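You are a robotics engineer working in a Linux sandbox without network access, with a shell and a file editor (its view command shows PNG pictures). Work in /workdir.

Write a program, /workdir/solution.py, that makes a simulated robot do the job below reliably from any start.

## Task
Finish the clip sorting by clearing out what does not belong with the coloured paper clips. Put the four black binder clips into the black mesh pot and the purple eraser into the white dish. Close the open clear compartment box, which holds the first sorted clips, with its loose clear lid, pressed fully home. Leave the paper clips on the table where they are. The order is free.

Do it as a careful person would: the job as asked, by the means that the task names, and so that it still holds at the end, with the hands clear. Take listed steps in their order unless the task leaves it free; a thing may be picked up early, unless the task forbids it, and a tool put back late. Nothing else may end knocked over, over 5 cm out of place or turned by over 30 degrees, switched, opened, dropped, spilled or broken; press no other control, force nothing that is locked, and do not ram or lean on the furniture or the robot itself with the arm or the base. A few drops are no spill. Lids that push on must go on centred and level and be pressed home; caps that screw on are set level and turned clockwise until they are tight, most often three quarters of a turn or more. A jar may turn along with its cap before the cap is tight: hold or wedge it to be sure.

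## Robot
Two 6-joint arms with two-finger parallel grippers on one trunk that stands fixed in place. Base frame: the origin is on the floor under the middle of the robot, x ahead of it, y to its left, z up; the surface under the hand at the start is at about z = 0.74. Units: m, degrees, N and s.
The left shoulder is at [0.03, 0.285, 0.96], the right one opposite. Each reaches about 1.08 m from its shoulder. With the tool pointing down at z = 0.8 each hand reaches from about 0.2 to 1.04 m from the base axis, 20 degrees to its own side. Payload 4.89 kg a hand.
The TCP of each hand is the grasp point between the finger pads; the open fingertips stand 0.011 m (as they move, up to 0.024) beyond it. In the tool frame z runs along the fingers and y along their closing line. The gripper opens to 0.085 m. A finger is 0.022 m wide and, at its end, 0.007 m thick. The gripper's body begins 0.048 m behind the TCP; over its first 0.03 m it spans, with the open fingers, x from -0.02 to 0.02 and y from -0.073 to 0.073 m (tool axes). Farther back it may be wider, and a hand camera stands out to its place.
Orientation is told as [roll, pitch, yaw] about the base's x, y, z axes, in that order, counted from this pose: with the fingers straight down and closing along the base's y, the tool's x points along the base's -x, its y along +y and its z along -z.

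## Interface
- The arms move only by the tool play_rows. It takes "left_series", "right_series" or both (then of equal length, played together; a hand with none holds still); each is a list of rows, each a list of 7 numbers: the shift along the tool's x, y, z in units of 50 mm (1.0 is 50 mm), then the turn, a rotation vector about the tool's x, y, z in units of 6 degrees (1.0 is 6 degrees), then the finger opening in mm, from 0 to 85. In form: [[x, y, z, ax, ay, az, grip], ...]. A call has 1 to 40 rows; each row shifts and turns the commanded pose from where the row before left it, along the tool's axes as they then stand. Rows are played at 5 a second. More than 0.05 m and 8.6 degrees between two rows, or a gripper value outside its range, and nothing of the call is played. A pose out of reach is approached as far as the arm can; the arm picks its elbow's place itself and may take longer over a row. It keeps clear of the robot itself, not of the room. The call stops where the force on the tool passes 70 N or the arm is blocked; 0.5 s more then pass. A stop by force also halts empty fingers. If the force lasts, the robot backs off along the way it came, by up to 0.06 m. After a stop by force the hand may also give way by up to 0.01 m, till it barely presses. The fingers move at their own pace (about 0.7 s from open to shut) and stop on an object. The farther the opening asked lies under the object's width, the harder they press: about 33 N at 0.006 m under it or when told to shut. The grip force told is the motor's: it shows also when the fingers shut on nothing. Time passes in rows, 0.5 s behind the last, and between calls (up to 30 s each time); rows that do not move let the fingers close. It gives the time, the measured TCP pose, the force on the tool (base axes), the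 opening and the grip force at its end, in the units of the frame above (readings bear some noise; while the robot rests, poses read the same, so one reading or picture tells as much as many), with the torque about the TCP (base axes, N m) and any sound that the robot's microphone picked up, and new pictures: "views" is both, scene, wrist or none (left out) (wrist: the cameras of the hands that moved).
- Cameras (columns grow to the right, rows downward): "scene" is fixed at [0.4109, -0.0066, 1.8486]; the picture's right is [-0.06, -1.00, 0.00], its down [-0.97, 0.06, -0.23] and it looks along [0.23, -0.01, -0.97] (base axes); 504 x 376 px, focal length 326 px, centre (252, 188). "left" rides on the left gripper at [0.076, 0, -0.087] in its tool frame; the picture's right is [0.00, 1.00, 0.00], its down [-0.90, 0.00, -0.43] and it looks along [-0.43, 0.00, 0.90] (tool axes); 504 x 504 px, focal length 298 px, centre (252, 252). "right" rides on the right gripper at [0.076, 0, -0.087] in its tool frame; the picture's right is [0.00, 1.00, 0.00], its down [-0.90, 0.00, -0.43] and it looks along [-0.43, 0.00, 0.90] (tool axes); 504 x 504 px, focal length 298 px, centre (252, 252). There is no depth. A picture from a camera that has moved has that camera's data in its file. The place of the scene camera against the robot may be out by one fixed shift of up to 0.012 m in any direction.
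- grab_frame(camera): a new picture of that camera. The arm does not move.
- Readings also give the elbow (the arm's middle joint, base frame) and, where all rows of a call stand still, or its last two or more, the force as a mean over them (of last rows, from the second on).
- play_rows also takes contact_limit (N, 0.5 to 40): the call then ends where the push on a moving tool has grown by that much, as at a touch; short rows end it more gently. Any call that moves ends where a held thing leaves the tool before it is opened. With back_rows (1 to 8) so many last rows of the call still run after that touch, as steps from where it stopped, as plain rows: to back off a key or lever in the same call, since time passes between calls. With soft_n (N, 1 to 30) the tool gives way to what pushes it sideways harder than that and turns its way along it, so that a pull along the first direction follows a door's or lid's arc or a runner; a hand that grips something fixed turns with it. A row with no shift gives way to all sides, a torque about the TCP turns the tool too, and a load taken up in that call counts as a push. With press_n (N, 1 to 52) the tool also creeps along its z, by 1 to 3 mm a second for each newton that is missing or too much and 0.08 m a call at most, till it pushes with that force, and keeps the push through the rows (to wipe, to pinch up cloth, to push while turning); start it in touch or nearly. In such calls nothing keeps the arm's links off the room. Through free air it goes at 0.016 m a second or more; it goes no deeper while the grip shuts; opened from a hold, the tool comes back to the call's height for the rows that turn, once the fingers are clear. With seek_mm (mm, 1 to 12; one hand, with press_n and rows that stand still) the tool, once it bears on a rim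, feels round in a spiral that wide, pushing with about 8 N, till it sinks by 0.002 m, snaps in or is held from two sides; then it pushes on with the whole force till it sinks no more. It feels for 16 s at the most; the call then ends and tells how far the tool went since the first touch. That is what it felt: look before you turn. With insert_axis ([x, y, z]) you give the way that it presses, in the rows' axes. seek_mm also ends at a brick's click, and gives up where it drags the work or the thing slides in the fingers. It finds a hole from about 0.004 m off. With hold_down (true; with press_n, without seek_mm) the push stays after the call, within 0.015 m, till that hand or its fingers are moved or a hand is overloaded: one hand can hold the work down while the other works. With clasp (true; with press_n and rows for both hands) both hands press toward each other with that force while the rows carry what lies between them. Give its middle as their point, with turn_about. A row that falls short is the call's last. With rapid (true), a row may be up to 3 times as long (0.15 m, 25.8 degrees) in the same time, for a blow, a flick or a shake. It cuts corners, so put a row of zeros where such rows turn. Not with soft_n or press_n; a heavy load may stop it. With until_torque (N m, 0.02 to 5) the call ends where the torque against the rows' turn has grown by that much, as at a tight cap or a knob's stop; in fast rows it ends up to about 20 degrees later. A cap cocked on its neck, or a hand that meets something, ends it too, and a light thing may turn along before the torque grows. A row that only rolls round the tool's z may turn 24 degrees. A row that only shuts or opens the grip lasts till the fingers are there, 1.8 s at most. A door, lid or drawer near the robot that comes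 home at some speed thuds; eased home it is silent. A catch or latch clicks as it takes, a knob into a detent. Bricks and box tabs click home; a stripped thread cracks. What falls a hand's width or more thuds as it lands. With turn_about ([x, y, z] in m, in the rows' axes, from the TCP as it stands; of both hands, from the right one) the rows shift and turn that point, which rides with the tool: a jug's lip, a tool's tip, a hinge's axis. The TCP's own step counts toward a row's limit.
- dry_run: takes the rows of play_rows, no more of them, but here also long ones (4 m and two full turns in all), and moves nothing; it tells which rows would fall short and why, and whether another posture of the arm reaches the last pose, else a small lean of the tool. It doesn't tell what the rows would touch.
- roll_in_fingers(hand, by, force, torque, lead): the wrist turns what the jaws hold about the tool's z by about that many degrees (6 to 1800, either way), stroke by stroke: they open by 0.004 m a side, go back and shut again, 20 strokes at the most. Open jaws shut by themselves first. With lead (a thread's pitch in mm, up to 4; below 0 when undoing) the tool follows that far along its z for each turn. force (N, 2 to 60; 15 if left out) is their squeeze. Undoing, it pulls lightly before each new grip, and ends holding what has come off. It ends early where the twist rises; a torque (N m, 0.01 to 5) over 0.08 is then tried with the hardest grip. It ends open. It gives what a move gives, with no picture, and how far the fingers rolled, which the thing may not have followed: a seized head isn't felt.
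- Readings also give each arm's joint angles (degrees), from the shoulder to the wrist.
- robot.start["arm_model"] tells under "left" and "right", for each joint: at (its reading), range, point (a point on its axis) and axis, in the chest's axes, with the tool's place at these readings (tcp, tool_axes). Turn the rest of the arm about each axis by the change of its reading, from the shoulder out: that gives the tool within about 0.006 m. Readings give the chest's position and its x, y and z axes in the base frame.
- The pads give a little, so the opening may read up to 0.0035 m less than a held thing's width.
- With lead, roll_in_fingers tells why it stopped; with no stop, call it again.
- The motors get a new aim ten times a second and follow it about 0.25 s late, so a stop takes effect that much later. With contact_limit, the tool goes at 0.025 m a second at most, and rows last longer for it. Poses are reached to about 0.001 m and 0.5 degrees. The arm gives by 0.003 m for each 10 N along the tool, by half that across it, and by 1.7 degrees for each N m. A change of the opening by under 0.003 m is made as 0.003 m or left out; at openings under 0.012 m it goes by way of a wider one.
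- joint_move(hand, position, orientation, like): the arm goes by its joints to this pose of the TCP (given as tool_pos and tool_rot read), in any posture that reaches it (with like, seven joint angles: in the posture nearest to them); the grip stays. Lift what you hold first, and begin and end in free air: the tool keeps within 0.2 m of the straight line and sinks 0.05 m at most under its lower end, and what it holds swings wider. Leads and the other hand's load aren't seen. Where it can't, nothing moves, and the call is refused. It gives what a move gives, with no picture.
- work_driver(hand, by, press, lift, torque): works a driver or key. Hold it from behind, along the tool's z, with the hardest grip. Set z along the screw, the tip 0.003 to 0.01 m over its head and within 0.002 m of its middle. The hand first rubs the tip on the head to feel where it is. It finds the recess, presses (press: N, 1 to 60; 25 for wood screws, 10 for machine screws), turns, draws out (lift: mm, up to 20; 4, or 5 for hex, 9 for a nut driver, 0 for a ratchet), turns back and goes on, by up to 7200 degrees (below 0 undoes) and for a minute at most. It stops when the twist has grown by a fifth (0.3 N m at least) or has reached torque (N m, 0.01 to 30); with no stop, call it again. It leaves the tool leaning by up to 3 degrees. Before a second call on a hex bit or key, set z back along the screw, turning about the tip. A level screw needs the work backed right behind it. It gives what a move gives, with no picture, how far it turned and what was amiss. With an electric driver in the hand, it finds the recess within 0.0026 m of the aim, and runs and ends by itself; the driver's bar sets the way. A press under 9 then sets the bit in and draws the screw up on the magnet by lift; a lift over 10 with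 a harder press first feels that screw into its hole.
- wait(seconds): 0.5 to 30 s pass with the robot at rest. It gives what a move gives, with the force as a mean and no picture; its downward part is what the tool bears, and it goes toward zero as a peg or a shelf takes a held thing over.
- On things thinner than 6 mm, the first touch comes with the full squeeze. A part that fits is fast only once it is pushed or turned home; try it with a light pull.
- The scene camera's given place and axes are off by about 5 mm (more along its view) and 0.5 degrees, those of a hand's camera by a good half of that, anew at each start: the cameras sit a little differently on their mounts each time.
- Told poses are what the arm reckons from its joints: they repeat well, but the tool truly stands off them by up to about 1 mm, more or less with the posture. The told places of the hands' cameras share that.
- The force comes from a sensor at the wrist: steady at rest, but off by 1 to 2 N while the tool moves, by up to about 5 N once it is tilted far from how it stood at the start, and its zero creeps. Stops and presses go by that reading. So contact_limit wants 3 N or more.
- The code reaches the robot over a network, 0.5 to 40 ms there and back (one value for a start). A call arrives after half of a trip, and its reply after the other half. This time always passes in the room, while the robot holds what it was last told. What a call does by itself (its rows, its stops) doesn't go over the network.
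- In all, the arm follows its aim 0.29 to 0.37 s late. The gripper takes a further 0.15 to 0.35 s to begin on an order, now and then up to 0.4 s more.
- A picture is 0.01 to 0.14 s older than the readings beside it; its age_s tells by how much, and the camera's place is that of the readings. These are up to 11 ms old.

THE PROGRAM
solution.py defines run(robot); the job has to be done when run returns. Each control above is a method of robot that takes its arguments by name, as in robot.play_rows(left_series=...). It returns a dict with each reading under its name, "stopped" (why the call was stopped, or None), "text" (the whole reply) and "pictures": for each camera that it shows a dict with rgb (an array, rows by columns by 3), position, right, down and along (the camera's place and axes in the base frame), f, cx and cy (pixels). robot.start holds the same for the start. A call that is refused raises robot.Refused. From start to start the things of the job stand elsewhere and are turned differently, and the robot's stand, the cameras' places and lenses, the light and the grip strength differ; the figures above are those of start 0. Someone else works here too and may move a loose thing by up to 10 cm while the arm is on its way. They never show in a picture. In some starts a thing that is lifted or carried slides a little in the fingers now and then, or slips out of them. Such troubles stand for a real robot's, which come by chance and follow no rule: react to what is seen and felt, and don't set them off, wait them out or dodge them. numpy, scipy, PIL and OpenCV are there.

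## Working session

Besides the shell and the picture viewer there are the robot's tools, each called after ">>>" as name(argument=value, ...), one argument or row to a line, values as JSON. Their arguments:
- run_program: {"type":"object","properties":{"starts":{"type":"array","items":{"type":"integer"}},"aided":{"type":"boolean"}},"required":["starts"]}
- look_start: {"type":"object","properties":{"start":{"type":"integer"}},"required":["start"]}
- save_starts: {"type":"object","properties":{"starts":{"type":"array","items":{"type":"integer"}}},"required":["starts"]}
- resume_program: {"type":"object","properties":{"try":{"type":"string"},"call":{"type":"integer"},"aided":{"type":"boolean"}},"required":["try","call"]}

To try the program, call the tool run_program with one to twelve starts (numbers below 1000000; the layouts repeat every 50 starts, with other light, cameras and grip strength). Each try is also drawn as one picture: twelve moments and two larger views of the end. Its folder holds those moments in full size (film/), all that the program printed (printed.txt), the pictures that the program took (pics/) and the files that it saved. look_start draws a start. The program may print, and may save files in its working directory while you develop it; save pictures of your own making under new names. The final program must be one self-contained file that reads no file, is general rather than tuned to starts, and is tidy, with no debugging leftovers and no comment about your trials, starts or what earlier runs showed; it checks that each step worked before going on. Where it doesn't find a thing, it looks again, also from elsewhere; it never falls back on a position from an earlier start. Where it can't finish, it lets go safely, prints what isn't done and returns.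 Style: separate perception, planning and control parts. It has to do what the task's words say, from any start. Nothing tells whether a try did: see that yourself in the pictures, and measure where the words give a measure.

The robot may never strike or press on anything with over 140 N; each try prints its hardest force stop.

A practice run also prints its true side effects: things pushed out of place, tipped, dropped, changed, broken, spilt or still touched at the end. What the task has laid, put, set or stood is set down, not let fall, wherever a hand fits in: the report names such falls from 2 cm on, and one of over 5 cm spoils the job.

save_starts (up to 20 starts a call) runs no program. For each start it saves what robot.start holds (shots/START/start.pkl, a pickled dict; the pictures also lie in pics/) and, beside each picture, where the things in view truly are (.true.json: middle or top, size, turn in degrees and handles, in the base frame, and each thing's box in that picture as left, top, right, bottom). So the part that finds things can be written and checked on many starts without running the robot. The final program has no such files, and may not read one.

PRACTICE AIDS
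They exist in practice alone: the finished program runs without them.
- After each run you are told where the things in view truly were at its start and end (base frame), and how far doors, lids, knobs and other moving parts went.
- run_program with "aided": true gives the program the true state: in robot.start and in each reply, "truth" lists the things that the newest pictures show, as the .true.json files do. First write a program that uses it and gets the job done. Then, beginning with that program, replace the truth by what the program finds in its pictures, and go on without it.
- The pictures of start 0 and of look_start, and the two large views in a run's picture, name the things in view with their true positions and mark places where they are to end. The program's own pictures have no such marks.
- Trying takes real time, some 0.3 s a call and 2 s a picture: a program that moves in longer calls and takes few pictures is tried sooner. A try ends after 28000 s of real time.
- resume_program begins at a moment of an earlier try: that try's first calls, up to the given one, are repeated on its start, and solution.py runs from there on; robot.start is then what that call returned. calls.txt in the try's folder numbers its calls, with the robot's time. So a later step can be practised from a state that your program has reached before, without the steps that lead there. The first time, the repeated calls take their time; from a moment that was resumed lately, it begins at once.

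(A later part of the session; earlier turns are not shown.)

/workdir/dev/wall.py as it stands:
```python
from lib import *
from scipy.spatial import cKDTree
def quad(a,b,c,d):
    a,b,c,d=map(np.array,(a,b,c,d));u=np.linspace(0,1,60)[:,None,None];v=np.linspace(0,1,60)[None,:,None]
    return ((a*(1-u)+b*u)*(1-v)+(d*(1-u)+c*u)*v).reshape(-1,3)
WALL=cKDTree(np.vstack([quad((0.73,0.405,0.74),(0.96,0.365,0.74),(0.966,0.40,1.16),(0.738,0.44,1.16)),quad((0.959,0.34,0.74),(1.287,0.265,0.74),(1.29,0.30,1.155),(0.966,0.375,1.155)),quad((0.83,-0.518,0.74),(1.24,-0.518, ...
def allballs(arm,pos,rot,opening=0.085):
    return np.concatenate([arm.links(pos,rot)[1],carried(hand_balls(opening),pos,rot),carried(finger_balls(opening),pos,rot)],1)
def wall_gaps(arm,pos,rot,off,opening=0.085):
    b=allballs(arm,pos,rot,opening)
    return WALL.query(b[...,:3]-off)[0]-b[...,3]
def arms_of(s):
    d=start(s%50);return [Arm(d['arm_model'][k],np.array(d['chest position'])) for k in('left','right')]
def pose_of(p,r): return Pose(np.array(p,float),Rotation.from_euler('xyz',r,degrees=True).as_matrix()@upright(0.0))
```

```bash
cd /workdir; cat src/d_plan.py
```

```text
# ====================================================================== planning

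ROLL_LIMIT = np.radians(171)
LOW_CLUTTER = 0.03              # height left free for things that are not tracked
RELAY_COST = 3.0                # what a second grasp is worth, against crowded or stretched poses
SLIDE_COST, SLIDE = 4.0, 0.07    # the same for drawing a thing out of a tight place first, and how far it is drawn
GRASP_SLACK = 0.016             # how much wider than a thing the fingers come down
POT_DIP = 0.024                 # how far the fingertips fit into the pot
HOVER = 0.045                   # height of the last look before a grasp or a release


class Arm:
    """Closed-form kinematics of one arm with its elbow up, measured from the robot's own model."""

    def __init__(self, model, chest):
        point, axis = np.array(model["point"]) + chest, np.array(model["axis"])
        normal, hinge = axis[1], axis[5]
        centre = point[5] + hinge * (hinge @ (point[6] - point[5]))
        self.base = np.array([*point[0, :2], point[1, 2]])
        self.side = np.sign(self.base[1])
        self.upper = np.linalg.norm(np.cross(point[3] - point[1], normal))
        self.fore = np.linalg.norm(np.cross(point[4] - point[3], normal))
        self.offset = normal @ (centre - point[0])
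        self.wrist = abs(hinge @ (centre - point[4]))
        self.tool = np.linalg.norm(model["tcp"] + chest - centre)

    def _wrist_axes(self, pos, axis):
        centre = pos - self.tool * axis
        x, y = (centre - self.base)[:, :2].T
        heading = np.arctan2(y, x) - np.arcsin(np.clip(self.offset / np.hypot(x, y), -1, 1))
        normal = yawed(heading)[:, :, 1]
        return centre, normal, unit(np.cross(axis, normal))

    def roll(self, pos, rot):
        """Angle of the last joint."""
        hinge = self._wrist_axes(pos, rot[:, :, 2])[2]
        return np.arctan2((hinge * rot[:, :, 1]).sum(1), -(hinge * rot[:, :, 0]).sum(1))

    def rotation(self, pos, axis, roll):
        """The tool's axes, given its pointing direction and the angle of the last joint."""
        hinge = self._wrist_axes(pos, axis)[2]
        x = -np.cos(roll)[:, None] * hinge - np.sin(roll)[:, None] * np.cross(axis, hinge)
        return np.stack([x, np.cross(axis, x), axis], axis=2)

    def links(self, pos, rot):
        """The elbow's bend (0 where out of reach) and balls that cover forearm and wrist."""
        centre, normal, hinge = self._wrist_axes(pos, rot[:, :, 2])
        inner = centre - self.wrist * hinge
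        outer = inner - self.offset * normal
        span = np.linalg.norm(outer - self.base, axis=1, keepdims=True)
        line = (outer - self.base) / span
        cosine = (span[:, 0] ** 2 - self.upper ** 2 - self.fore ** 2) / (2 * self.upper * self.fore)
        along = (span ** 2 + self.upper ** 2 - self.fore ** 2) / (2 * span)
        rise = np.sqrt(np.maximum(self.upper ** 2 - along ** 2, 0))
        elbow = self.base + along * line + rise * np.cross(line, normal)
        forearm = [elbow + share * (outer - elbow) for share in (0.25, 0.5, 0.75)]
        balls = np.stack(forearm + [outer + 0.01 * self.side * normal, inner, centre], axis=1)
        return np.arccos(np.clip(cosine, -1, 1)), np.dstack([balls, np.full(balls.shape[:2], 0.05)])


@dataclass
class Space:
    """What is known of the room: the map of the table and the things on it."""
    table: TableMap
    things: list

    def without(self, *things):
        return Space(self.table, [thing for thing in self.things if thing not in things])

    def all(self, shape):
        return [thing for thing in self.things if thing.shape is shape]

    def one(self, shape):
        return next(iter(self.all(shape)), None)

    def gap(self, balls):
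        """Least distance from each set of balls to the things."""
        posts = np.array([post for thing in self.things for post in thing.posts()])
        if not len(posts):
            return np.ones(len(balls))
        aside = np.linalg.norm(balls[..., None, :2] - posts[:, :2], axis=-1) - posts[:, 2]
        above = balls[..., None, 2] - posts[:, 3]
        return (box_distance(aside, above) - balls[..., None, 3]).min((-1, -2))


def carried(balls, pos, rot):
    """Balls given in the tool frame, at each of the poses."""
    centres = np.einsum("nij,kj->nki", rot, balls[:, :3]) + pos[:, None]
    return np.dstack([centres, np.broadcast_to(balls[:, 3], centres.shape[:2])])


def shortfall(value, wanted, scale):
    return (np.maximum(wanted - value, 0) / scale) ** 2


def pose_cost(arm, space, pos, rot, fingers, finger_room=0.005):
    """How unwelcome each tool pose is: infinite where the arm cannot take it or would hit something.

    fingers are the balls that cover the fingers and their load; they want finger_room around them.
    """
    cost = np.full(len(pos), np.inf)
    bend, links = arm.links(pos, rot)
    some = (bend > np.radians(9)) & (abs(arm.roll(pos, rot)) < ROLL_LIMIT)
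    if some.any():
        opening = 2 * (fingers[0, 1] - fingers[0, 3])
        rest = np.concatenate([carried(hand_balls(opening), pos[some], rot[some]), links[some]], axis=1)
        finger_gap, rest_gap = space.gap(carried(fingers, pos[some], rot[some])), space.gap(rest)
        height = (rest[..., 2] - rest[..., 3]).min(1) - TABLE
        room = (space.table.room_around(rest[..., :3]) - rest[..., 3]).min(1)
        total = (shortfall(bend[some], np.radians(30), np.radians(15))
                 + shortfall(finger_gap, finger_room, 0.6 * finger_room) + shortfall(rest_gap, 0.025, 0.01)
                 + shortfall(height, LOW_CLUTTER, 0.006) + shortfall(room, 0.045, 0.018))
        cost[some] = np.where((finger_gap > -0.002) & (rest_gap > 0.004) & (height > 0.015), total, np.inf)
    return cost


def stay_cost(arm, space, pos, rot, opening, hover=HOVER):
    """The cost of coming down to each pose from the look above it."""
    return np.maximum(*(pose_cost(arm, space, pos + rise * UP, rot, finger_balls(opening)) for rise in (0, hover)))


def reach_cost(arm, space, pos, rot, opening):
    """The same for an empty hand, which looks with its fingers wide open."""
    look = pose_cost(arm, space, pos + HOVER * UP, rot, finger_balls(FULL_OPENING))
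    return np.maximum(stay_cost(arm, space, pos, rot, opening), look)


def upright(yaw):
    """The tool pointing down; at yaw 0 the camera is on the robot's side."""
    return yawed(yaw) @ np.diag([-1.0, 1.0, -1.0])


def leaning(yaws, leans, tips=(0.0,)):
    """Tool axes for all mixes of yaw, lean about the closing line, and tipping of that line."""
    yaw, lean, tip = np.array(list(product(yaws, leans, tips))).T
    return upright(yaw) @ turn(np.outer(tip, [1, 0, 0])) @ turn(np.outer(lean, [0, 1, 0])), lean, tip


@dataclass
class Grasp:
    arm: Arm
    pose: Pose
    width: float
    cost: float
    load: Thing                 # the thing, with its pose in the tool frame

    @property
    def opening(self):
        return min(self.width + GRASP_SLACK, FULL_OPENING)

    @property
    def load_balls(self):
        return np.column_stack([self.load.points, np.zeros(len(self.load.points))])


def lid_grasps(arm, space, lid):
    """All ways to take the lid by its long sides, square to it, with the fingertips just above its lower edge."""
    found = []
    for off_centre, yaw in product((0, -0.02, 0.02), (0, np.pi)):
        hold = Pose(np.array([off_centre, 0, tip_reach(LID_WIDTH) + 0.001]), upright(yaw))
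        pose = lid.pose @ hold
        cost = reach_cost(arm, space, pose.pos[None], pose.rot[None], LID_WIDTH + GRASP_SLACK)[0]
        found.append(Grasp(arm, pose, LID_WIDTH, cost + 100 * abs(off_centre), Thing(LID, hold.inverse())))
    return found


def grasps(arm, space, thing):
    """All ways for an arm to pinch a small thing, with the fingertips just clear of what it lies on."""
    floor, top = thing.points[:, 2].min(), thing.points[:, 2].max()
    pad = cuboid(np.linspace(-0.01, 0.01, 9), [0], np.linspace(-0.03, 0, 16))
    found = []
    for grip in thing.shape.grips:
        point, axis = thing.pose.apply(grip.point), thing.pose.rot @ grip.axis
        if abs(axis[2]) > 0.3:
            continue
        yaw = np.arctan2(-axis[0], axis[1])
        rot, lean, tip = leaning([yaw, yaw + np.pi], np.radians(np.arange(-45, 46, 5)), np.radians([-10, 0, 10]))
        balls = carried(finger_balls(grip.width), np.zeros((len(rot), 3)), rot)
        height = max(floor + 0.003, point[2] - 0.008) - (balls[..., 2] - balls[..., 3]).min(1)
        pads = np.einsum("nij,kj->nki", rot, pad + [0, 0, tip_reach(grip.width)])
        touching = 1e-6 + (pads[..., 2] + height[:, None] < min(top, 2 * point[2] - floor))
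        patch = (pads * touching[..., None]).sum(1) / touching.sum(1)[:, None]
        pos = np.column_stack([point[:2] - patch[:, :2], height])
        opening = min(grip.width + GRASP_SLACK, FULL_OPENING)
        cost = (reach_cost(arm, space, pos, rot, opening) + grip.cost
                + (lean / np.radians(30)) ** 2 + (tip * grip.width / 0.003) ** 2)
        for i in np.flatnonzero(np.isfinite(cost)):
            pose = Pose(pos[i], rot[i])
            found.append(Grasp(arm, pose, grip.width, cost[i], Thing(thing.shape, pose.inverse() @ thing.pose)))
    return found


def cheapest(pos, rot, cost):
    best = np.argmin(cost)
    return Pose(pos[best], rot[best]), cost[best]


ALL_YAWS = np.radians(np.arange(0, 360, 7.5))


def into_pot(space, grasp, rots=None):
    """The tool upright with the load in the pot's mouth, as deep as the fingers fit, and its cost."""
    outline = np.vstack([grasp.load_balls, finger_balls(grasp.width + 0.005)])
    shifts = cuboid(np.arange(-0.03, 0.03, 0.001), np.arange(-0.015, 0.015, 0.001), [0])
    spread = (np.linalg.norm(outline[:, :2] - shifts[:, None, :2], axis=2) + outline[:, 3]).max(1)
    rot = upright(ALL_YAWS) if rots is None else rots
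    height = POT_HEIGHT - POT_DIP + tip_reach(grasp.width)
    pos = space.one(POT).pose.pos + height * UP - rot @ shifts[spread.argmin()]
    cost = stay_cost(grasp.arm, space.without(*space.things), pos, rot, grasp.width, hover=0.06)
    return cheapest(pos, rot, cost + shortfall(POT_INNER_RADIUS - spread.min(), 0.002, 0.002)
                    + roll_change(grasp, pos, rot))


def roll_change(grasp, pos, rot):
    """A slight preference for turning the wrist little on the way."""
    before = grasp.arm.roll(grasp.pose.pos[None], grasp.pose.rot[None])
    return 0.05 * abs(grasp.arm.roll(pos, rot) - before)


def set_down(grasp, rot, xy, floor):
    """Tool places that put the middle of the load over xy with its lowest point on the floor."""
    points = np.einsum("nij,kj->nki", rot, grasp.load.points)
    middle = (points.min(1) + points.max(1)) / 2
    return np.column_stack([xy - middle[:, :2], floor - points[..., 2].min(1)])


def over_dish(dish, balls):
    """How far each set of balls has to rise to be clear of the dish."""
    out, radius = np.linalg.norm(balls[..., :2] - dish.xy, axis=2), balls[..., 3]
    rise = TABLE + np.interp(out + radius / 2, *DISH_PROFILE) + radius - balls[..., 2]
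    return np.where(out - radius < DISH_RADIUS + 0.003, rise, -np.inf).max(1)


def into_dish(space, grasp, rots=None):
    """The tool's pose with the load about level and just short of resting in the dish, and its cost."""
    dish = space.one(DISH)
    rot = leaning(ALL_YAWS, np.radians(np.arange(-60, 21, 5)))[0] if rots is None else rots
    slope = np.arcsin(abs((rot @ grasp.load.pose.rot)[:, 2, 0]).clip(0, 1))
    level = slope <= max(np.radians(25), slope.min())
    rot, slope = rot[level], slope[level]
    pos = set_down(grasp, rot, dish.xy, TABLE)
    pos += np.outer(over_dish(dish, carried(grasp.load_balls, pos, rot)), UP)
    hand = np.vstack([finger_balls(grasp.width + 0.006), hand_balls(grasp.width + 0.006)])
    fall = (over_dish(dish, carried(hand, pos, rot)) + 0.002).clip(0)
    pos += np.outer(fall, UP)
    return cheapest(pos, rot, stay_cost(grasp.arm, space.without(dish), pos, rot, grasp.width) + (fall / 0.007) ** 2
                    + (slope / np.radians(12)) ** 2 + roll_change(grasp, pos, rot))


def onto_box(space, grasp, rots=None):
    """The tool's pose with the lid home on the box, turned as little as need be, and its cost."""
    box = space.one(BOX)
    homes = [box.pose @ Pose(LID_HOME * UP, yawed(yaw)) @ grasp.load.pose.inverse() for yaw in (0, np.pi)]
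    pos, rot = np.array([home.pos for home in homes]), np.array([home.rot for home in homes])
    before = grasp.pose.rot if rots is None else rots[0]
    turning = [2 * angle_between(before, home.rot) for home in homes]
    return cheapest(pos, rot, stay_cost(grasp.arm, space.without(box), pos, rot, grasp.opening) + turning)


def at_corner(home, corner, dip, outward, height):
    """The lid off its home: one corner (a pair of signs) dipped by a share, shifted toward it, and raised."""
    pivot = np.array([*(corner * [BOX_LENGTH / 2, BOX_WIDTH / 2]), LID_DEPTH])
    rot = turn(dip * np.radians([-5.5 * corner[1], 3 * corner[0], 0]))
    return home @ Pose(pivot - rot @ pivot + [*(outward * corner), height], rot)


def onto_table(space, grasp, spot):
    """The tool's pose with the load lying at a spot, best pointing ahead, and its cost."""
    rot = yawed(ALL_YAWS) @ grasp.load.shape.settled(grasp.pose @ grasp.load.pose).rot @ grasp.load.pose.rot.T
    pos = set_down(grasp, rot, spot, TABLE)
    across = abs((rot @ grasp.load.pose.rot)[:, 1, 0])
    return cheapest(pos, rot, stay_cost(grasp.arm, space, pos, rot, grasp.opening) + roll_change(grasp, pos, rot)
                    + 0.5 * across)


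def free_spot(arms, space, near):
    """A bare place on the table that all the arms reach with ease, as close to a point as may be."""
    pos = MAP_POINTS[::10, ::10].reshape(-1, 3) + 0.025 * UP
    bare = space.table.bare_around(pos)
    pos, bare = pos[bare > 0.03], bare[bare > 0.03]
    if not len(pos):
        return None
    bare = np.minimum(bare, space.gap(np.column_stack([pos - 0.025 * UP, 0 * bare])[:, None]))
    cost = shortfall(bare, 0.07, 0.012) + 4 * np.linalg.norm(pos[:, :2] - near, axis=1)
    for arm in arms:
        cost += stay_cost(arm, space, pos, upright(np.zeros(len(pos))), FULL_OPENING)
    return pos[cost.argmin(), :2] if np.isfinite(cost.min()) else None


@dataclass
class Plan:
    grasp: Grasp = None
    cost: float = np.inf
    relay_spot: np.ndarray = None       # where the thing is set down for a new grasp, if it has to be
    slide: np.ndarray = None            # the shift by which it is drawn under the shut fingers, if it has to be


def best_plan(options, deliver):
    best = Plan()
    for grasp in sorted(options, key=lambda grasp: grasp.cost):
        if grasp.cost >= best.cost:
            break
        best = min(best, Plan(grasp, grasp.cost + deliver(grasp)[1]), key=lambda plan: plan.cost)
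    return best


def plan_transfer(arms, space, thing, deliver, may_relay=True):
    """The best way to take a thing to its goal: with one grasp, or with two by way of a free spot."""
    space = space.without(thing)
    propped = thing.shape is LID and thing.pose.pos[2] > TABLE + 0.003
    around = space.without(*space.all(BOX)) if propped else space
    options = [grasp for arm in arms for grasp in (lid_grasps if thing.shape is LID else grasps)(arm, around, thing)]
    direct = Plan() if propped else best_plan(options, lambda grasp: deliver(space, grasp))
    spot = free_spot(arms, space, thing.xy) if may_relay and direct.cost > RELAY_COST else None
    if spot is None:
        return direct
    first = best_plan(options, lambda grasp: onto_table(space, grasp, spot))
    if first.cost + RELAY_COST >= direct.cost:
        return direct
    laid = Thing(thing.shape, onto_table(space, first.grasp, spot)[0] @ first.grasp.load.pose)
    total = first.cost + RELAY_COST + plan_transfer(arms, space, laid, deliver, may_relay=False).cost
    return Plan(first.grasp, total, spot) if total < direct.cost else direct


def plan_slide(arms, space, thing):
    """The best way to draw a thing onto bare table, with the tips of the shut fingers on top of it."""
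    space = space.without(thing)
    shifts = SLIDE * yawed(ALL_YAWS)[:, :, 0]
    outline = np.column_stack([thing.points, np.zeros(len(thing.points))])
    gaps = [space.gap(outline + share * np.pad(shifts, ((0, 0), (0, 1)))[:, None]) for share in (0, 0.2, 0.5, 1)]
    crowding = (shortfall(np.min(gaps, axis=0), np.minimum(gaps[0], 0.01), 0.001) + shortfall(gaps[-1], 0.06, 0.03)
                + shortfall(space.table.bare_around(thing.pose.pos + shifts), 0.04, 0.02))
    shift = shifts[crowding.argmin()]
    rot, lean, tip = leaning(ALL_YAWS[::2], np.radians(np.arange(-45, 46, 9)), np.radians([-20, 0, 20]))
    tips = carried(finger_balls(0.0), np.zeros((len(rot), 3)), rot)
    lowest = tips[..., 2:3] < tips[..., 2:3].min(1, keepdims=True) + 0.001
    touch = (tips[..., :3] * lowest).sum(1) / lowest.sum(1) - 0.004 * UP
    pos = np.array([*thing.xy, thing.points[:, 2].max()]) - touch
    best = Plan()
    for arm in arms:
        cost = np.maximum(reach_cost(arm, space, pos, rot, 0.0), stay_cost(arm, space, pos + shift, rot, 0.0))
        pose, cost = cheapest(pos, rot, cost + (lean ** 2 + 2 * tip ** 2) / np.radians(40) ** 2 + crowding.min())
        if cost < best.cost:
            best = Plan(Grasp(arm, pose, 0.0, cost, Thing(thing.shape, pose.inverse() @ thing.pose)), cost, slide=shift)
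    return best


def plan_pick(arms, space, thing, deliver):
    """What to do first with a thing: take it as it lies, or draw it clear."""
    plan = plan_transfer(arms, space, thing, deliver)
    slide = plan_slide(arms, space, thing) if plan.cost > SLIDE_COST else Plan()
    if slide.cost + SLIDE_COST >= plan.cost:
        return plan
    drawn = Thing(thing.shape, thing.pose.shifted(slide.slide))
    slide.cost += SLIDE_COST + plan_transfer(arms, space.without(thing), drawn, deliver).cost
    return slide if slide.cost < plan.cost else plan


def between(arm, start, goal, shares):
    """Places and axes on the way between two poses. The wrist rolls the way that stays within its range."""
    pos, rot = np.array([start.pos, goal.pos]), np.array([start.rot, goal.rot])
    mix = np.column_stack([1 - shares, shares])
    return mix @ pos, arm.rotation(mix @ pos, unit(mix @ rot[:, :, 2]), mix @ arm.roll(pos, rot))


def path_cost(arm, space, keys, fingers, loaded):
    """Short paths are preferred, well clear of the pot; loads are carried low, over bare table."""
    shares = np.linspace(0.1, 1, 10)
    pos, rot = map(np.concatenate, zip(*(between(arm, a, b, shares) for a, b in zip(keys, keys[1:]))))
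    crowding = pose_cost(arm, space, pos, rot, fingers, finger_room=0.018).clip(0, 1000)
    rate = np.full(len(pos), 3.0)
    for pot in space.all(POT):
        rate += 20 * (np.linalg.norm(pos[:, :2] - pot.xy, axis=1) < 0.2) * (pos[:, 2] < TABLE + POT_HEIGHT + 0.035)
    if loaded:
        rate += 20 * shortfall(space.table.bare_around(pos), 0.04, 0.04) + 15 * (pos[:, 2] - TABLE)
    steps = np.diff(pos, axis=0, prepend=keys[0].pos[None]) * [1, 1, 0.3]
    return crowding.max() + crowding.mean() + rate @ np.linalg.norm(steps, axis=1)


def plan_path(arm, space, start, goal, opening, grasp=None):
    """Poses that lead to a goal: straight, or by two points between which the wrist turns."""
    fingers = np.vstack([finger_balls(opening)] + ([grasp.load_balls] if grasp else []))
    line = (goal.pos - start.pos) * [1, 1, 0]
    aside = np.cross(UP, line) / (np.linalg.norm(line) + 0.01)
    inward = unit((arm.base * [1, 0, 0] - start.pos - line / 2) * [1, 1, 0])
    detours = [k * aside for k in (0, -0.08, 0.08, -0.16, 0.16)] + [0.1 * inward, 0.2 * inward]
    ends = np.array([start.pos, goal.pos])
    rots = np.array([start.rot, goal.rot])
    rolls = arm.roll(ends, rots)
    paths = [[start, goal]]
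    profiles = [(shares, (height, height)) for shares in ((0, 1), (0.3, 0.7)) for height in (0, 0.1, 0.15, 0.24, 0.34)]
    profiles += [((share, share + 0.12), (0, goal.pos[2] - TABLE)) for share in (0.3, 0.5)]
    for (shares, heights), detour in product(profiles, detours):
        vias = start.pos + np.outer(shares, line) + detour
        vias[:, 2] = np.maximum(TABLE + np.array(heights), ends[:, 2].min())
        paths.append([start, *map(Pose, vias, arm.rotation(vias, rots[:, :, 2], rolls)), goal])
    return min(paths, key=lambda keys: path_cost(arm, space, keys, fingers, grasp is not None))[1:]


def timed(arm, start, goal, longest_shift, widest_turn):
    """Poses, one for each row, that ease from start to goal."""
    rot = between(arm, start, goal, np.linspace(0, 1, 13))[1]
    swing = 12 * max(angle_between(a, b) for a, b in zip(rot, rot[1:]))
    count = int(np.ceil(1.5 * max(np.linalg.norm(goal.pos - start.pos) / longest_shift, swing / widest_turn, 1e-3)))
    time = np.arange(1, count + 1) / count
    return [Pose(*pose) for pose in zip(*between(arm, start, goal, time ** 2 * (3 - 2 * time)))]


def overview(x, y, height, yaw=0.0, lean=0.0):
    return Pose(np.array([x, y, TABLE + height]), upright(np.radians(yaw)) @ turn([0, np.radians(lean), 0]))


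def survey_poses(side, round_):
    """Poses from which one hand sees its half of the table from all sides; they differ from round to round."""
    ahead, inward = [(0, 0), (0.03, 0.06), (-0.04, 0.03)][round_ % 3]
    return [overview(0.40, 0.36 * side, 0.48), overview(0.56, 0.32 * side, 0.48)] + [
        overview(x + ahead, (y - inward) * side, height, yaw * side, lean)
        for x, y, height, yaw, lean in [(0.62, 0.13, 0.34, 0, 0), (0.79, 0.11, 0.34, 0, 0), (0.84, 0.11, 0.34, 0, -15),
                                        (0.72, 0.11, 0.36, 90, 0), (0.54, 0.14, 0.24, -80, 0), (0.43, 0.16, 0.34, 0, 0)]]


def parked(side):
    return overview(0.34, 0.42 * side, 0.46)
```

```bash
cd /workdir; cat src/e_control.py
```

```text
# ======================================================================= control

ROW_TIME, ROW_SHIFT, ROW_TURN, MOST_ROWS = 0.2, 0.05, np.radians(6), 40
FREE_SPEED, CARRY_SPEED, NEAR_SPEED = 0.22, 0.14, 0.06
TURN_SPEED = np.radians(38)


class Setback(Exception):
    """A step did not work out; the job has to look again and try anew."""


class Hand:
    """One arm with its gripper and its camera."""

    def __init__(self, robot, name):
        self.robot, self.name = robot, name
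        self.arm = Arm(robot.start["arm_model"][name], np.array(robot.start["chest position"]))
        self.reading = robot.start
        self.aim = self.pose                # the commanded pose, from which rows go on
        self.opening = FULL_OPENING         # as asked
        self.grasp = None                   # while it holds something
        self.mount_error = np.zeros(6)
        self.snapped = False                # whether a snap was heard while it pressed on something

    def read(self, quantity):
        return np.array(self.reading[f"{self.name}_{quantity}"], float)

    @property
    def pose(self):
        rot = Rotation.from_euler("xyz", self.read("tool_rot"), degrees=True).as_matrix()
        return Pose(self.read("tool_pos"), rot @ upright(0.0))

    @property
    def width(self):
        return float(self.read("gripper_width"))

    @property
    def load(self):
        """The held thing where it is now."""
        return Thing(self.grasp.load.shape, self.pose @ self.grasp.load.pose)

    def miss(self, goal):
        return np.linalg.norm(self.pose.pos - goal.pos) + 0.05 * angle_between(self.pose.rot, goal.rot)

    def _call(self, control, **arguments):
        try:
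            return control(**arguments)
        except self.robot.Refused as refusal:
            raise Setback(f"the robot refused a call: {refusal}") from refusal

    def look(self):
        picture = self._call(self.robot.grab_frame, camera=self.name)["pictures"][self.name]
        return View(picture, self.pose, self.width).corrected(self.mount_error)

    def _play(self, steps, **options):
        """Plays steps given in the tool's own frame, and tells whether they all ran."""
        rows = [[*(step.pos / ROW_SHIFT).tolist(), *(Rotation.from_matrix(step.rot).as_rotvec() / ROW_TURN).tolist(),
                 1000 * float(self.opening)] for step in steps]
        for first in range(0, len(rows), MOST_ROWS):
            series = {f"{self.name}_series": rows[first:first + MOST_ROWS]}
            self.reading = self._call(self.robot.play_rows, **series, **options)
            self.aim = reduce(Pose.__matmul__, steps[first:first + MOST_ROWS], self.aim)
            if self.reading["stopped"] or "press_n" in options or self.miss(self.aim) > 0.003:
                self.aim = self.pose
            if options:
                self.snapped |= bool(re.search(r"^heard.*snap", self.reading["text"], re.MULTILINE))
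            if self.grasp and self.width < self.grasp.width - 0.005:
                raise Setback(f"the {self.grasp.load.shape.name} slipped from the fingers")
            if self.reading["stopped"]:
                return False
        return True

    def _steps(self, goals, speed):
        poses = [self.aim]
        for goal in goals:
            poses += timed(self.arm, poses[-1], goal, speed * ROW_TIME, TURN_SPEED * ROW_TIME)
        return [before.inverse() @ after for before, after in zip(poses, poses[1:])]

    def move(self, *goals, speed=NEAR_SPEED, tolerance=0.002):
        """Goes through the poses and makes sure that it has come to the last."""
        for _ in range(3):
            if not self._play(self._steps(goals, speed)):
                raise Setback(f"the {self.name} arm was stopped: {self.reading['stopped']}")
            if not tolerance < self.miss(goals[-1]) < 0.03:
                break
            self.aim, goals, speed = self.pose, goals[-1:], NEAR_SPEED
        if self.miss(goals[-1]) > tolerance + 0.004:
            raise Setback(f"the {self.name} arm fell short of its pose")

    def rise(self, height, speed=NEAR_SPEED):
        self.move(self.pose.raised(height), speed=speed, tolerance=0.006)

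    def feel(self, goal, force=4.0, speed=0.025):
        """Creeps toward a pose, and tells whether it touched something on the way."""
        return not self._play(self._steps([goal], speed), contact_limit=force)

    def press(self, force):
        """Pushes along the fingers."""
        self._play([STILL] * 6, press_n=force)

    def set_opening(self, opening):
        self.opening = np.clip(opening, 0, FULL_OPENING)
        self._play([STILL] * 2)

    def close_on(self, grasp):
        """Shuts the fingers, and tells whether they stopped at the width of the thing."""
        self.set_opening(grasp.width - 0.009)
        if abs(self.width - grasp.width) < 0.0035:
            self.grasp = grasp
        return self.grasp is not None

    def let_go(self, spread):
        self.grasp = None
        self.set_opening(self.width + spread)
```

```bash
cd /workdir; cat src/f_job.py
```

```text
# =========================================================================== job

MOST_STEPS, MOST_SETBACKS, MOST_SEARCHES = 36, 6, 3
SURE_CLIP, SURE_LID = 0.76, 0.85        # scores from which a fit is believed without more ado
ABOVE_ALL = TABLE + POT_HEIGHT + 0.06   # from here the hand can go sideways whatever has happened


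class Job:
    """Looks, takes the next step that is open, and looks again after every setback."""

    def __init__(self, robot):
        self.hands = [Hand(robot, "left"), Hand(robot, "right")]
        self.space = None
        self.surveys = 0
        self.lookalikes = None          # what resembles a clip but is none
        self.eraser_in_dish = False
        self.clips_out = CLIP_COUNT     # how many are not yet in the pot
        self.setbacks = {LID: 0, CLIP: 0, ERASER: 0}

    @property
    def lid_home(self):
        return any(hand.snapped for hand in self.hands)

    # ------------------------------------------------------------------ looking

    def survey(self):
        """Both hands look the table over, and all that is known of it is worked out anew."""
        self.surveys += 1
        surveys = []
        for hand in self.hands:
            self.use(hand)
            first, *others = survey_poses(hand.arm.side, self.surveys - 1)
            self.withdraw(hand, first)
            views = [hand.look()]
            for pose in others:
                hand.move(pose, speed=FREE_SPEED, tolerance=0.01)
                views.append(hand.look())
            if not hand.mount_error.any():
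                hand.mount_error = mount_error(views[2:])
            surveys.append([view.corrected(hand.mount_error) for view in views])
        self.space = Space(map_table(surveys), [])
        self.take_stock([view for views in surveys for view in views])

    def take_stock(self, views):
        things = self.space.things
        for shape, count in ((POT, 4), (DISH, 4), (BOX, 8)):
            things += self.candidates(shape, views, count)[:1]
        self.eraser_in_dish = any(eraser_lies_in(dish, views) for dish in self.space.all(DISH))
        if not self.eraser_in_dish:
            things += self.candidates(ERASER, views, 4)[:1]
        if not self.lid_home:
            things += self.lids(views)[:1]
        opaque = [thing for thing in things if thing.shape in (POT, DISH, ERASER)]
        clips = self.candidates(CLIP, [view.without(*opaque) for view in views], 14)
        if self.lookalikes is None:
            self.lookalikes = clips[CLIP_COUNT:]
        clips = [clip for clip in clips
                 if not any(clip.distance(other) < 0.02 and clip.score < other.score + 0.15 for other in self.lookalikes)]
        self.clips_out = min(max(self.clips_out, sum(clip.score > SURE_CLIP for clip in clips)), CLIP_COUNT)
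        things += clips[:self.clips_out]

    def candidates(self, shape, views, count):
        """Things of a shape, best first. A fit counts for less far from the other things or in unseen corners."""
        found = search(shape, views, count)
        middle = np.mean([thing.xy for thing in self.space.things] or [(0.7, 0.0)], axis=0)
        for thing in found:
            thing.score -= max(np.linalg.norm(thing.xy - middle) - 0.55, 0)
            if self.space.table.room_around(thing.pose.pos[None]) < 0:
                thing.score -= 0.3
        return sorted((thing for thing in found if thing.score > shape.least_score), key=lambda thing: -thing.score)

    def lids(self, views):
        """Fits of the lid, best first. If it does not clearly lie on the table, it may have fallen onto the box."""
        found = self.candidates(LID, views, 12)
        if not any(lid.score > SURE_LID for lid in found):
            found += [lid_on_box(box, views) for box in self.space.all(BOX)]
        return sorted((lid for lid in found if lid.score > LID.least_score), key=lambda lid: -lid.score)

    def look(self, hand):
        """Takes a picture, and from it how the load sits in the fingers."""
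        view = hand.look()
        if hand.grasp:
            behind = self.space.all(BOX) if hand.grasp.load.shape is LID else []
            load = find_in_hand(hand.grasp.load, view.without(*behind))
            if load.score > 0.35:
                hand.grasp.load = load
        return view

    def sighting(self, hand, thing):
        """The thing as a new picture shows it, or None."""
        view = self.look(hand)
        others = [other for other in self.space.without(thing).things if other.shape in (CLIP, ERASER, POT)]
        return find_again(thing, [view], others + ([hand.load] if hand.grasp else []))

    def confirm(self, hand, thing):
        """Looks at a thing from close by, and from higher up if need be. Tells whether it is where it was."""
        seen = self.sighting(hand, thing)
        if seen is None:
            self.travel(hand, hand.pose.raised(0.15), tolerance=0.05)
            seen = self.sighting(hand, thing)
        if seen is None:
            raise Setback(f"the {thing.shape.name} is not where it was")
        stayed = np.linalg.norm(seen.points - thing.points, axis=1).max() < 0.008
        thing.pose = seen.pose
        return stayed

    # ------------------------------------------------------------------- moving

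    def use(self, hand):
        """Gets the other arm out of the way."""
        for other in self.hands:
            if other is not hand:
                self.withdraw(other, parked(other.arm.side))

    def withdraw(self, hand, goal):
        """Takes an empty hand to a pose high over the table."""
        if np.linalg.norm(hand.pose.pos - goal.pos) < 0.02:
            return
        hand.opening = FULL_OPENING
        if self.space:
            self.travel(hand, goal, tolerance=0.01)
        else:
            hand.move(hand.pose.raised(goal.pos[2] - hand.pose.pos[2]), speed=FREE_SPEED, tolerance=np.inf)
            hand.move(goal, speed=FREE_SPEED, tolerance=0.01)

    def travel(self, hand, goal, tolerance=0.003):
        path = plan_path(hand.arm, self.space, hand.pose, goal, max(hand.opening, hand.width), hand.grasp)
        hand.move(*path, speed=CARRY_SPEED if hand.grasp else FREE_SPEED, tolerance=tolerance)

    def pick(self, thing, deliver):
        """Takes a thing up the way its goal needs, after moving it to a better place if need be. Returns the hand."""
        for _ in range(7):
            plan = plan_pick([hand.arm for hand in self.hands], self.space, thing, deliver)
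            if plan.grasp is None:
                raise Setback(f"the {thing.shape.name} cannot be reached")
            grasp = plan.grasp
            hand = next(hand for hand in self.hands if hand.arm is grasp.arm)
            self.use(hand)
            hand.opening = FULL_OPENING
            self.travel(hand, grasp.pose.raised(HOVER))
            if not self.confirm(hand, thing):
                continue
            grasp.pose = thing.pose @ grasp.load.pose.inverse()
            if plan.slide is not None:
                self.draw_clear(hand, thing, plan)
                continue
            self.take(hand, thing, grasp)
            if plan.relay_spot is None:
                return hand
            thing = self.lay_down(hand, plan.relay_spot)
        raise Setback(f"the {thing.shape.name} does not stay where it can be taken")

    def draw_clear(self, hand, thing, plan):
        hand.set_opening(0.0)
        hand.move(plan.grasp.pose.raised(0.015))
        if not hand.feel(plan.grasp.pose.raised(-0.008), force=3, speed=0.01):
            raise Setback(f"the fingertips did not come down on the {thing.shape.name}")
        hand.move(hand.pose.raised(-0.0015), tolerance=0.004)
        start = hand.pose
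        hand.feel(hand.aim.shifted(plan.slide), force=15)
        thing.pose = thing.pose.shifted((hand.pose.pos - start.pos) * [1, 1, 0])
        hand.rise(HOVER)

    def take(self, hand, thing, grasp):
        hand.opening = grasp.opening
        hand.move(grasp.pose.raised(0.026))
        self.descend(hand, grasp)
        grasp.pose = hand.pose
        grasp.load.pose = grasp.pose.inverse() @ thing.pose
        if not hand.close_on(grasp):
            raise Setback(f"the fingers missed the {thing.shape.name}")
        self.space.things.remove(thing)
        hand.rise(HOVER)
        self.look(hand)

    def descend(self, hand, grasp):
        """Brings the open fingers down beside a thing. For the flat lid, what it lies on is felt for."""
        growth = tip_reach(grasp.width) - tip_reach(grasp.opening)
        flat = grasp.load.shape is LID
        touched = hand.feel(grasp.pose.raised(-growth - 0.004) if flat else grasp.pose, speed=0.015)
        if touched and hand.pose.pos[2] > grasp.pose.pos[2] + 0.003:
            raise Setback(f"a finger met something beside the {grasp.load.shape.name}")
        if touched:
            hand.move(hand.pose.raised(growth + 0.0012))

    def bring(self, hand, target, deliver, hover):
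        """Carries the load over its target until a look shows both as planned. Returns the pose to go down to."""
        for _ in range(5):
            goal, cost = deliver(self.space, hand.grasp)
            if not np.isfinite(cost):
                raise Setback(f"the {target.shape.name} cannot be reached")
            self.travel(hand, goal.raised(hover))
            if self.confirm(hand, target):
                return deliver(self.space, hand.grasp, goal.rot[None])[0]
        raise Setback(f"the {target.shape.name} does not stay in one place")

    def lay_down(self, hand, spot=None):
        """Sets the load down on the table: at a spot, or else right under the hand. Returns it as it lies."""
        if spot is not None:
            goal, cost = onto_table(self.space, hand.grasp, spot)
            if np.isfinite(cost):
                self.travel(hand, goal.raised(HOVER))
        hand.feel(hand.pose.raised(TABLE - 0.004 - hand.load.points[:, 2].min()))
        laid = Thing(hand.load.shape, hand.load.shape.settled(hand.load.pose))
        self.space.things.append(laid)
        hand.let_go(GRASP_SLACK - 0.004)
        hand.rise(HOVER)
        return laid

    # -------------------------------------------------------------------- steps

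    def seat_lid(self, hand, home, corner):
        """Hooks the lid over a corner of the box, which lines the two up, and levels it. Tells whether it sits."""
        def tool(dip, outward, height):
            return at_corner(home, corner, dip, outward, height) @ hand.grasp.load.pose.inverse()

        hand.move(tool(1, 0.0025, 0.008))
        if not hand.feel(tool(1, 0.0025, -0.006), force=3, speed=0.005):
            return False
        height = hand.pose.pos[2] - tool(1, 0.0025, 0).pos[2] + 0.0014
        hand.move(tool(1, 0.0025, height), tool(1, -0.0015, height), speed=0.006)
        if hand.feel(tool(0, -0.0045, height), speed=0.003):
            return False
        touched = hand.feel(hand.pose.raised(-0.005), force=3, speed=0.005)
        return touched and hand.pose.pos[2] < tool(0, 0, height).pos[2] + 0.0017

    def close_box(self, lid):
        box = self.space.one(BOX)
        hand = self.pick(lid, onto_box)
        force = 23
        for corner in np.array([(1, 1), (-1, -1), (1, -1), (-1, 1), (1, 1)]):
            goal = self.bring(hand, box, onto_box, 0.028)
            if self.seat_lid(hand, goal @ hand.grasp.load.pose, corner):
                hand.press(force)
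                force += 4
            if self.lid_home:
                break
            hand.rise(0.028)
        else:
            raise Setback("the lid does not snap on")
        hand.let_go(GRASP_SLACK)
        hand.rise(HOVER)

    def clip_into_pot(self, clip):
        pot = self.space.one(POT)
        hand = self.pick(clip, into_pot)
        for _ in range(3):
            hover = POT_DIP + 0.02 + max(hand.grasp.load.points[:, 2].max() - tip_reach(hand.grasp.width), 0)
            goal = self.bring(hand, pot, into_pot, hover)
            hand.move(goal.raised(hover))
            hand.feel(goal, force=3)
            seen = self.sighting(hand, pot)
            if hand.pose.pos[2] < goal.pos[2] + 0.008 and seen and seen.distance(pot) < 0.012:
                break
            hand.rise(hover)
        else:
            raise Setback("the binder clip does not go into the pot's mouth")
        hand.let_go(0.005)
        self.clips_out -= 1
        hand.move(goal.raised(hover), tolerance=0.004)

    def eraser_into_dish(self, eraser):
        dish = self.space.one(DISH)
        hand = self.pick(eraser, into_dish)
        goal = self.bring(hand, dish, into_dish, 0.035)
        hand.move(goal.raised(0.018))
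        hand.feel(goal, force=3, speed=0.015)
        hand.let_go(0.006)
        hand.rise(0.035)
        hand.set_opening(FULL_OPENING)
        self.eraser_in_dish = eraser_lies_in(dish, [hand.look()])
        if not self.eraser_in_dish:
            raise Setback("the eraser is not seen in the dish")

    # ----------------------------------------------------------------- the whole

    def next_step(self):
        """The next thing to move and the step that does it. The lid goes first, so nothing can fall into the box."""
        for shape, target, step in ((LID, BOX, self.close_box), (CLIP, POT, self.clip_into_pot),
                                    (ERASER, DISH, self.eraser_into_dish)):
            if self.space.all(shape) and self.space.all(target) and self.setbacks[shape] < MOST_SETBACKS:
                return min(self.space.all(shape), key=self.space.one(target).distance), step
        return None, None

    def work(self):
        """Takes steps for as long as the last survey shows any, and tells whether there was one."""
        for count in range(MOST_STEPS):
            thing, step = self.next_step()
            if step is None:
                return count > 0
            try:
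                step(thing)
            except Setback:
                self.setbacks[thing.shape] += 1
                raise
        return True

    def recover(self, hand):
        """Frees a hand after a setback: what it still holds is set down, and it goes straight up."""
        if hand.grasp and hand.width < hand.grasp.width - 0.005:
            over_pot = any(hand.load.distance(pot) < POT_INNER_RADIUS for pot in self.space.all(POT))
            self.clips_out -= over_pot and hand.load.shape is CLIP
            hand.grasp = None
        if hand.grasp:
            with suppress(Setback):
                hand.rise(HOVER)
                self.lay_down(hand, free_spot([hand.arm], self.space, hand.pose.pos[:2]))
        with suppress(Setback):
            if hand.grasp:
                self.lay_down(hand)
        hand.grasp = None
        with suppress(Setback):
            if hand.pose.pos[2] < ABOVE_ALL:
                hand.let_go(0.005)
                hand.rise(ABOVE_ALL - hand.pose.pos[2])

    def left_to_do(self):
        return [text for text, undone in (("the box is not closed", not self.lid_home),
                                          (f"binder clips not known to be in the pot: {self.clips_out}", self.clips_out),
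                                          ("the eraser is not in the dish", not self.eraser_in_dish)) if undone]

    def run(self):
        """Surveys and works in turn, until a survey shows the job done or several show nothing more to try."""
        fruitless = 0
        while self.surveys < MOST_STEPS // 2 and fruitless < (MOST_SEARCHES if self.left_to_do() else 1):
            try:
                self.survey()
                fruitless = 0 if self.work() else fruitless + 1
            except Setback as setback:
                print(f"Looking again, since {setback}.")
                fruitless = 0
                for hand in self.hands:
                    self.recover(hand)
        for hand in self.hands:
            with suppress(Setback):
                self.withdraw(hand, parked(hand.arm.side))
        print("Not done: " + "; ".join(self.left_to_do()) + "." if self.left_to_do() else "The job is done.")


def run(robot):
    Job(robot).run()
```

```bash
cd /workdir; cat dev/trace.py; cat dev/x_drop.py; tail -5 solution.py; ls runs/019_start60; cat dev/summ.py
```

```text
# ---- development trace (not part of the final program)
import time as _time, pickle as _pickle, warnings as _w
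_w.filterwarnings('ignore','Gimbal')
_log=open('log.txt','w') if False else None
def _L(*a):
    global _log
    if _log is None: _log=open('log.txt','w')
    print(*a,file=_log,flush=True)
def _P(p): return f"{p.pos.round(4).tolist()} {Rotation.from_matrix(p.rot).as_euler('ZYX',degrees=True).round(1).tolist()}"
def _T(t): return 'None' if t is None else f"{t.shape.name} {t.score:.2f} {_P(t.pose)}"
class _Spy:
    def __init__(s,robot): s.r=robot;s.start=robot.start;s.Refused=robot.Refused;s.n=0
    def play_rows(s,**k):
        r=s.r.play_rows(**k);s.n+=1;n='left' if 'left_series' in k else 'right'
        ex=[l for l in r['text'].split('\n') if 'heard' in l]
        _L(f"  #{s.n} t{r['time_s']} {n[0]} rows{len(k[n+'_series'])} { {a:b for a,b in k.items() if 'series' not in a} or ''} {r[n+'_tool_pos']} {r[n+'_tool_rot']} w{r[n+'_gripper_width']} F{r[n+'_contact_force']} M{r[n+'_moment']} {(r['stopped'] or '')[:90]} {ex or ''}")
        return r
    def grab_frame(s,**k):
        r=s.r.grab_frame(**k);s.n+=1;_L(f"  #{s.n} pic {k['camera']}")
        for t in r.get('truth',[]):
            if t['name'] in('binder clip','eraser','box lid','compartment box','pen pot','weighing dish') and _near(t,r['pictures'][k['camera']]): _L('      truth',t['name'],t['centre'],t.get('yaw'),t.get('tilt'))
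        return r
def _near(t,p): return np.linalg.norm(np.array(t['centre'])-p['position'])<0.24
def _wrap(name,show):
    f=globals()[name]
    def g(*a,**k):
        t=_time.process_time();r=f(*a,**k);_L(name,show(r,*a),'%.1fs'%(_time.process_time()-t));return r
    globals()[name]=g
_wrap('mount_error',lambda r,*a:r.round(4).tolist())
_wrap('find_again',lambda r,t,*a:_T(r)+(' moved %s'%((r.pose.pos-t.pose.pos)*1000).round(1) if r else ''))
_wrap('find_in_hand',lambda r,l,v:_T(Thing(r.shape,v.tool@r.pose,r.score))+' slid %s %s'%(((r.pose.pos-l.pose.pos)*1000).round(1),np.degrees(Rotation.from_matrix(r.pose.rot@l.pose.rot.T).as_rotvec()).round(1)))
_wrap('plan_pick',lambda r,arms,sp,t,*a:_T(t)+' -> '+('None' if r.grasp is None else f"side {r.grasp.arm.side} w{r.grasp.width} c{r.grasp.cost:.1f}/{r.cost:.1f} axis{r.grasp.pose.rot[:,2].round(2)} relay {r.relay_spot} slide {r.slide}"))
_wrap('lid_on_box',lambda r,*a:_T(r))
_wrap('eraser_lies_in',lambda r,*a:r)
_wrap('search',lambda r,sh,*a:sh.name+' '+str([(t.xy.round(2).tolist(),round(float(t.score),2)) for t in r]))
_wrap('plan_path',lambda r,*a:[p.pos.round(2).tolist() for p in r])
_ts=Job.take_stock
def _ts2(s,v):
    t=_time.process_time();_ts(s,v);_L('STOCK %.0fs'%(_time.process_time()-t),*['\n    '+_T(t) for t in s.space.things],'\n    alike',[(t.xy.round(2).tolist(),round(float(t.score),2)) for t in s.lookalikes],'in dish',s.eraser_in_dish,'out',s.clips_out)
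    _pickle.dump((s.space.table.room.astype(np.float16),s.space.table.bare.astype(np.float16)),open(f'map{s.surveys}.pkl','wb'))
    if s.surveys==1:_pickle.dump((s.space.table.room.astype(np.float16),s.space.table.bare,[h.mount_error for h in s.hands]),open('map.pkl','wb'))
Job.take_stock=_ts2
_rec=Job.recover
def _rec2(s,h):
    import sys
    if h is s.hands[0]: _L('SETBACK',sys.exc_info()[1])
    _rec(s,h)
Job.recover=_rec2
_run=run
def run(robot): _run(_Spy(robot))

class _End(Exception): pass
_rng=np.random.default_rng(5);_n=[0]
def _drop(self,lid):
    box=self.space.one(BOX);hand=self.pick(lid,onto_box)
    if _n[0]>=_DROPS: raise _End
    goal=onto_box(self.space,hand.grasp)[0];_n[0]+=1
    back=_rng.choice([0.0,0.003,0.02,0.04,0.055,0.07,0.085]);side=_rng.choice([0.3,0.3,0.0,0.6])*back
    if _SPEC: back,side=_SPEC[(_n[0]-1)%len(_SPEC)]
    at=goal.shifted(np.array([side,-back,0.028 if back>0.01 else 0.01]))
    self.travel(hand,at.shifted(np.array([0.3,-1,0])*0.03*(back>0.01)));hand.grasp=None;hand.opening=0.075
    hand.move(at.shifted(np.array([-0.3,1,0])*0.01*(back>0.01)),speed=0.14);hand.set_opening(0.085);hand.rise(0.06);_L('DROP',back,side);hand.look()
    raise Setback('dropped')
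Job.close_box=_drop
Job.candidates0=Job.candidates
Job.candidates=lambda s,sh,v,c: s.candidates0(sh,v,c) if sh in(BOX,LID,POT) or s.surveys==1 else []
MOST_SETBACKS=20;MOST_STEPS=40
Job.clip_into_pot=Job.eraser_into_dish=lambda s,t:s.space.things.remove(t)
_run2=run
def run(robot):
    try:_run2(robot)
    except _End: pass
_run2=run
def run(robot):
    try:_run2(robot)
    except _End: pass
_DROPS=7;_SPEC=[(0.07,0.02),(0.04,0.012),(0.0,0.002),(0.055,0.016),(0.085,0.025),(0.02,0.006),(0.02,0.04)]
calls.txt
film
film.png
log.txt
map.pkl
map1.pkl
map10.pkl
map11.pkl
map12.pkl
map13.pkl
map14.pkl
map15.pkl
map16.pkl
map17.pkl
map18.pkl
map19.pkl
map2.pkl
map20.pkl
map3.pkl
map4.pkl
map5.pkl
map6.pkl
map7.pkl
map8.pkl
map9.pkl
pics
printed.txt
solution.py
from wall import *
import re,ast
for run in sorted(glob.glob(f'runs/{sys.argv[1]}*')):
    s=int(run.split('start')[1]);txt=open(run+'/log.txt').read();out=[]
    stocks=re.findall(r"STOCK.*?\n((?:    .*\n)+)",txt)
    first=re.findall(r"    (\w+(?: clip)?) (\d\.\d+)",stocks[0]);out.append(' '.join(f"{n[0] if n!='binder clip' else 'c'}{v[2:]}" for n,v in first))
    out.append('lid '+','.join(v[2:] for st in stocks[1:] for v in re.findall(r"    lid (\d\.\d+)",st)))
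    last=re.findall(r"search binder clip (\[.*\]) \d\d\.\ds",txt)[-1];out.append('lastclip '+str([(*a,b) for a,b in ast.literal_eval(last)][:1]))
    fa={}
    for n,v in re.findall(r"find_again (\D+?) (\d\.\d+)",txt): fa[n]=min(fa.get(n,1),float(v))
    out.append('close '+' '.join(f"{n[0] if n!='binder clip' else 'c'}{round(v*100)}" for n,v in fa.items())+' none%d'%txt.count('find_again None'))
    out.append('hand %.2f'%min(map(float,re.findall(r"find_in_hand \D+? (-?\d\.\d+)",txt))))
    out.append('tries %d press %d'%(len(re.findall('find_again box',txt)),txt.count('press_n')))
    sl=[np.abs(np.array(m.split(),float)).max() for m in re.findall(r"slid \[(.*?)\]",txt)];out.append('slid %.1f'%max(sl))
    if s%50<30:
        arms=arms_of(s);off=offset(s%50);lastp={};gap=1
        for m in re.finditer(r"  #(\d+) t\S+ (\w) rows\d+ (?:\{.*?\})? (\[.*?\]) (\[.*?\])",txt):
            a=arms[m[2]=='r'];p=pose_of(ast.literal_eval(m[3]),ast.literal_eval(m[4]));gap=min(gap,wall_gaps(a,p.pos[None],p.rot[None],off).min())
        out.append('wall %.3f'%gap)
    print(s,' | '.join(out))
```

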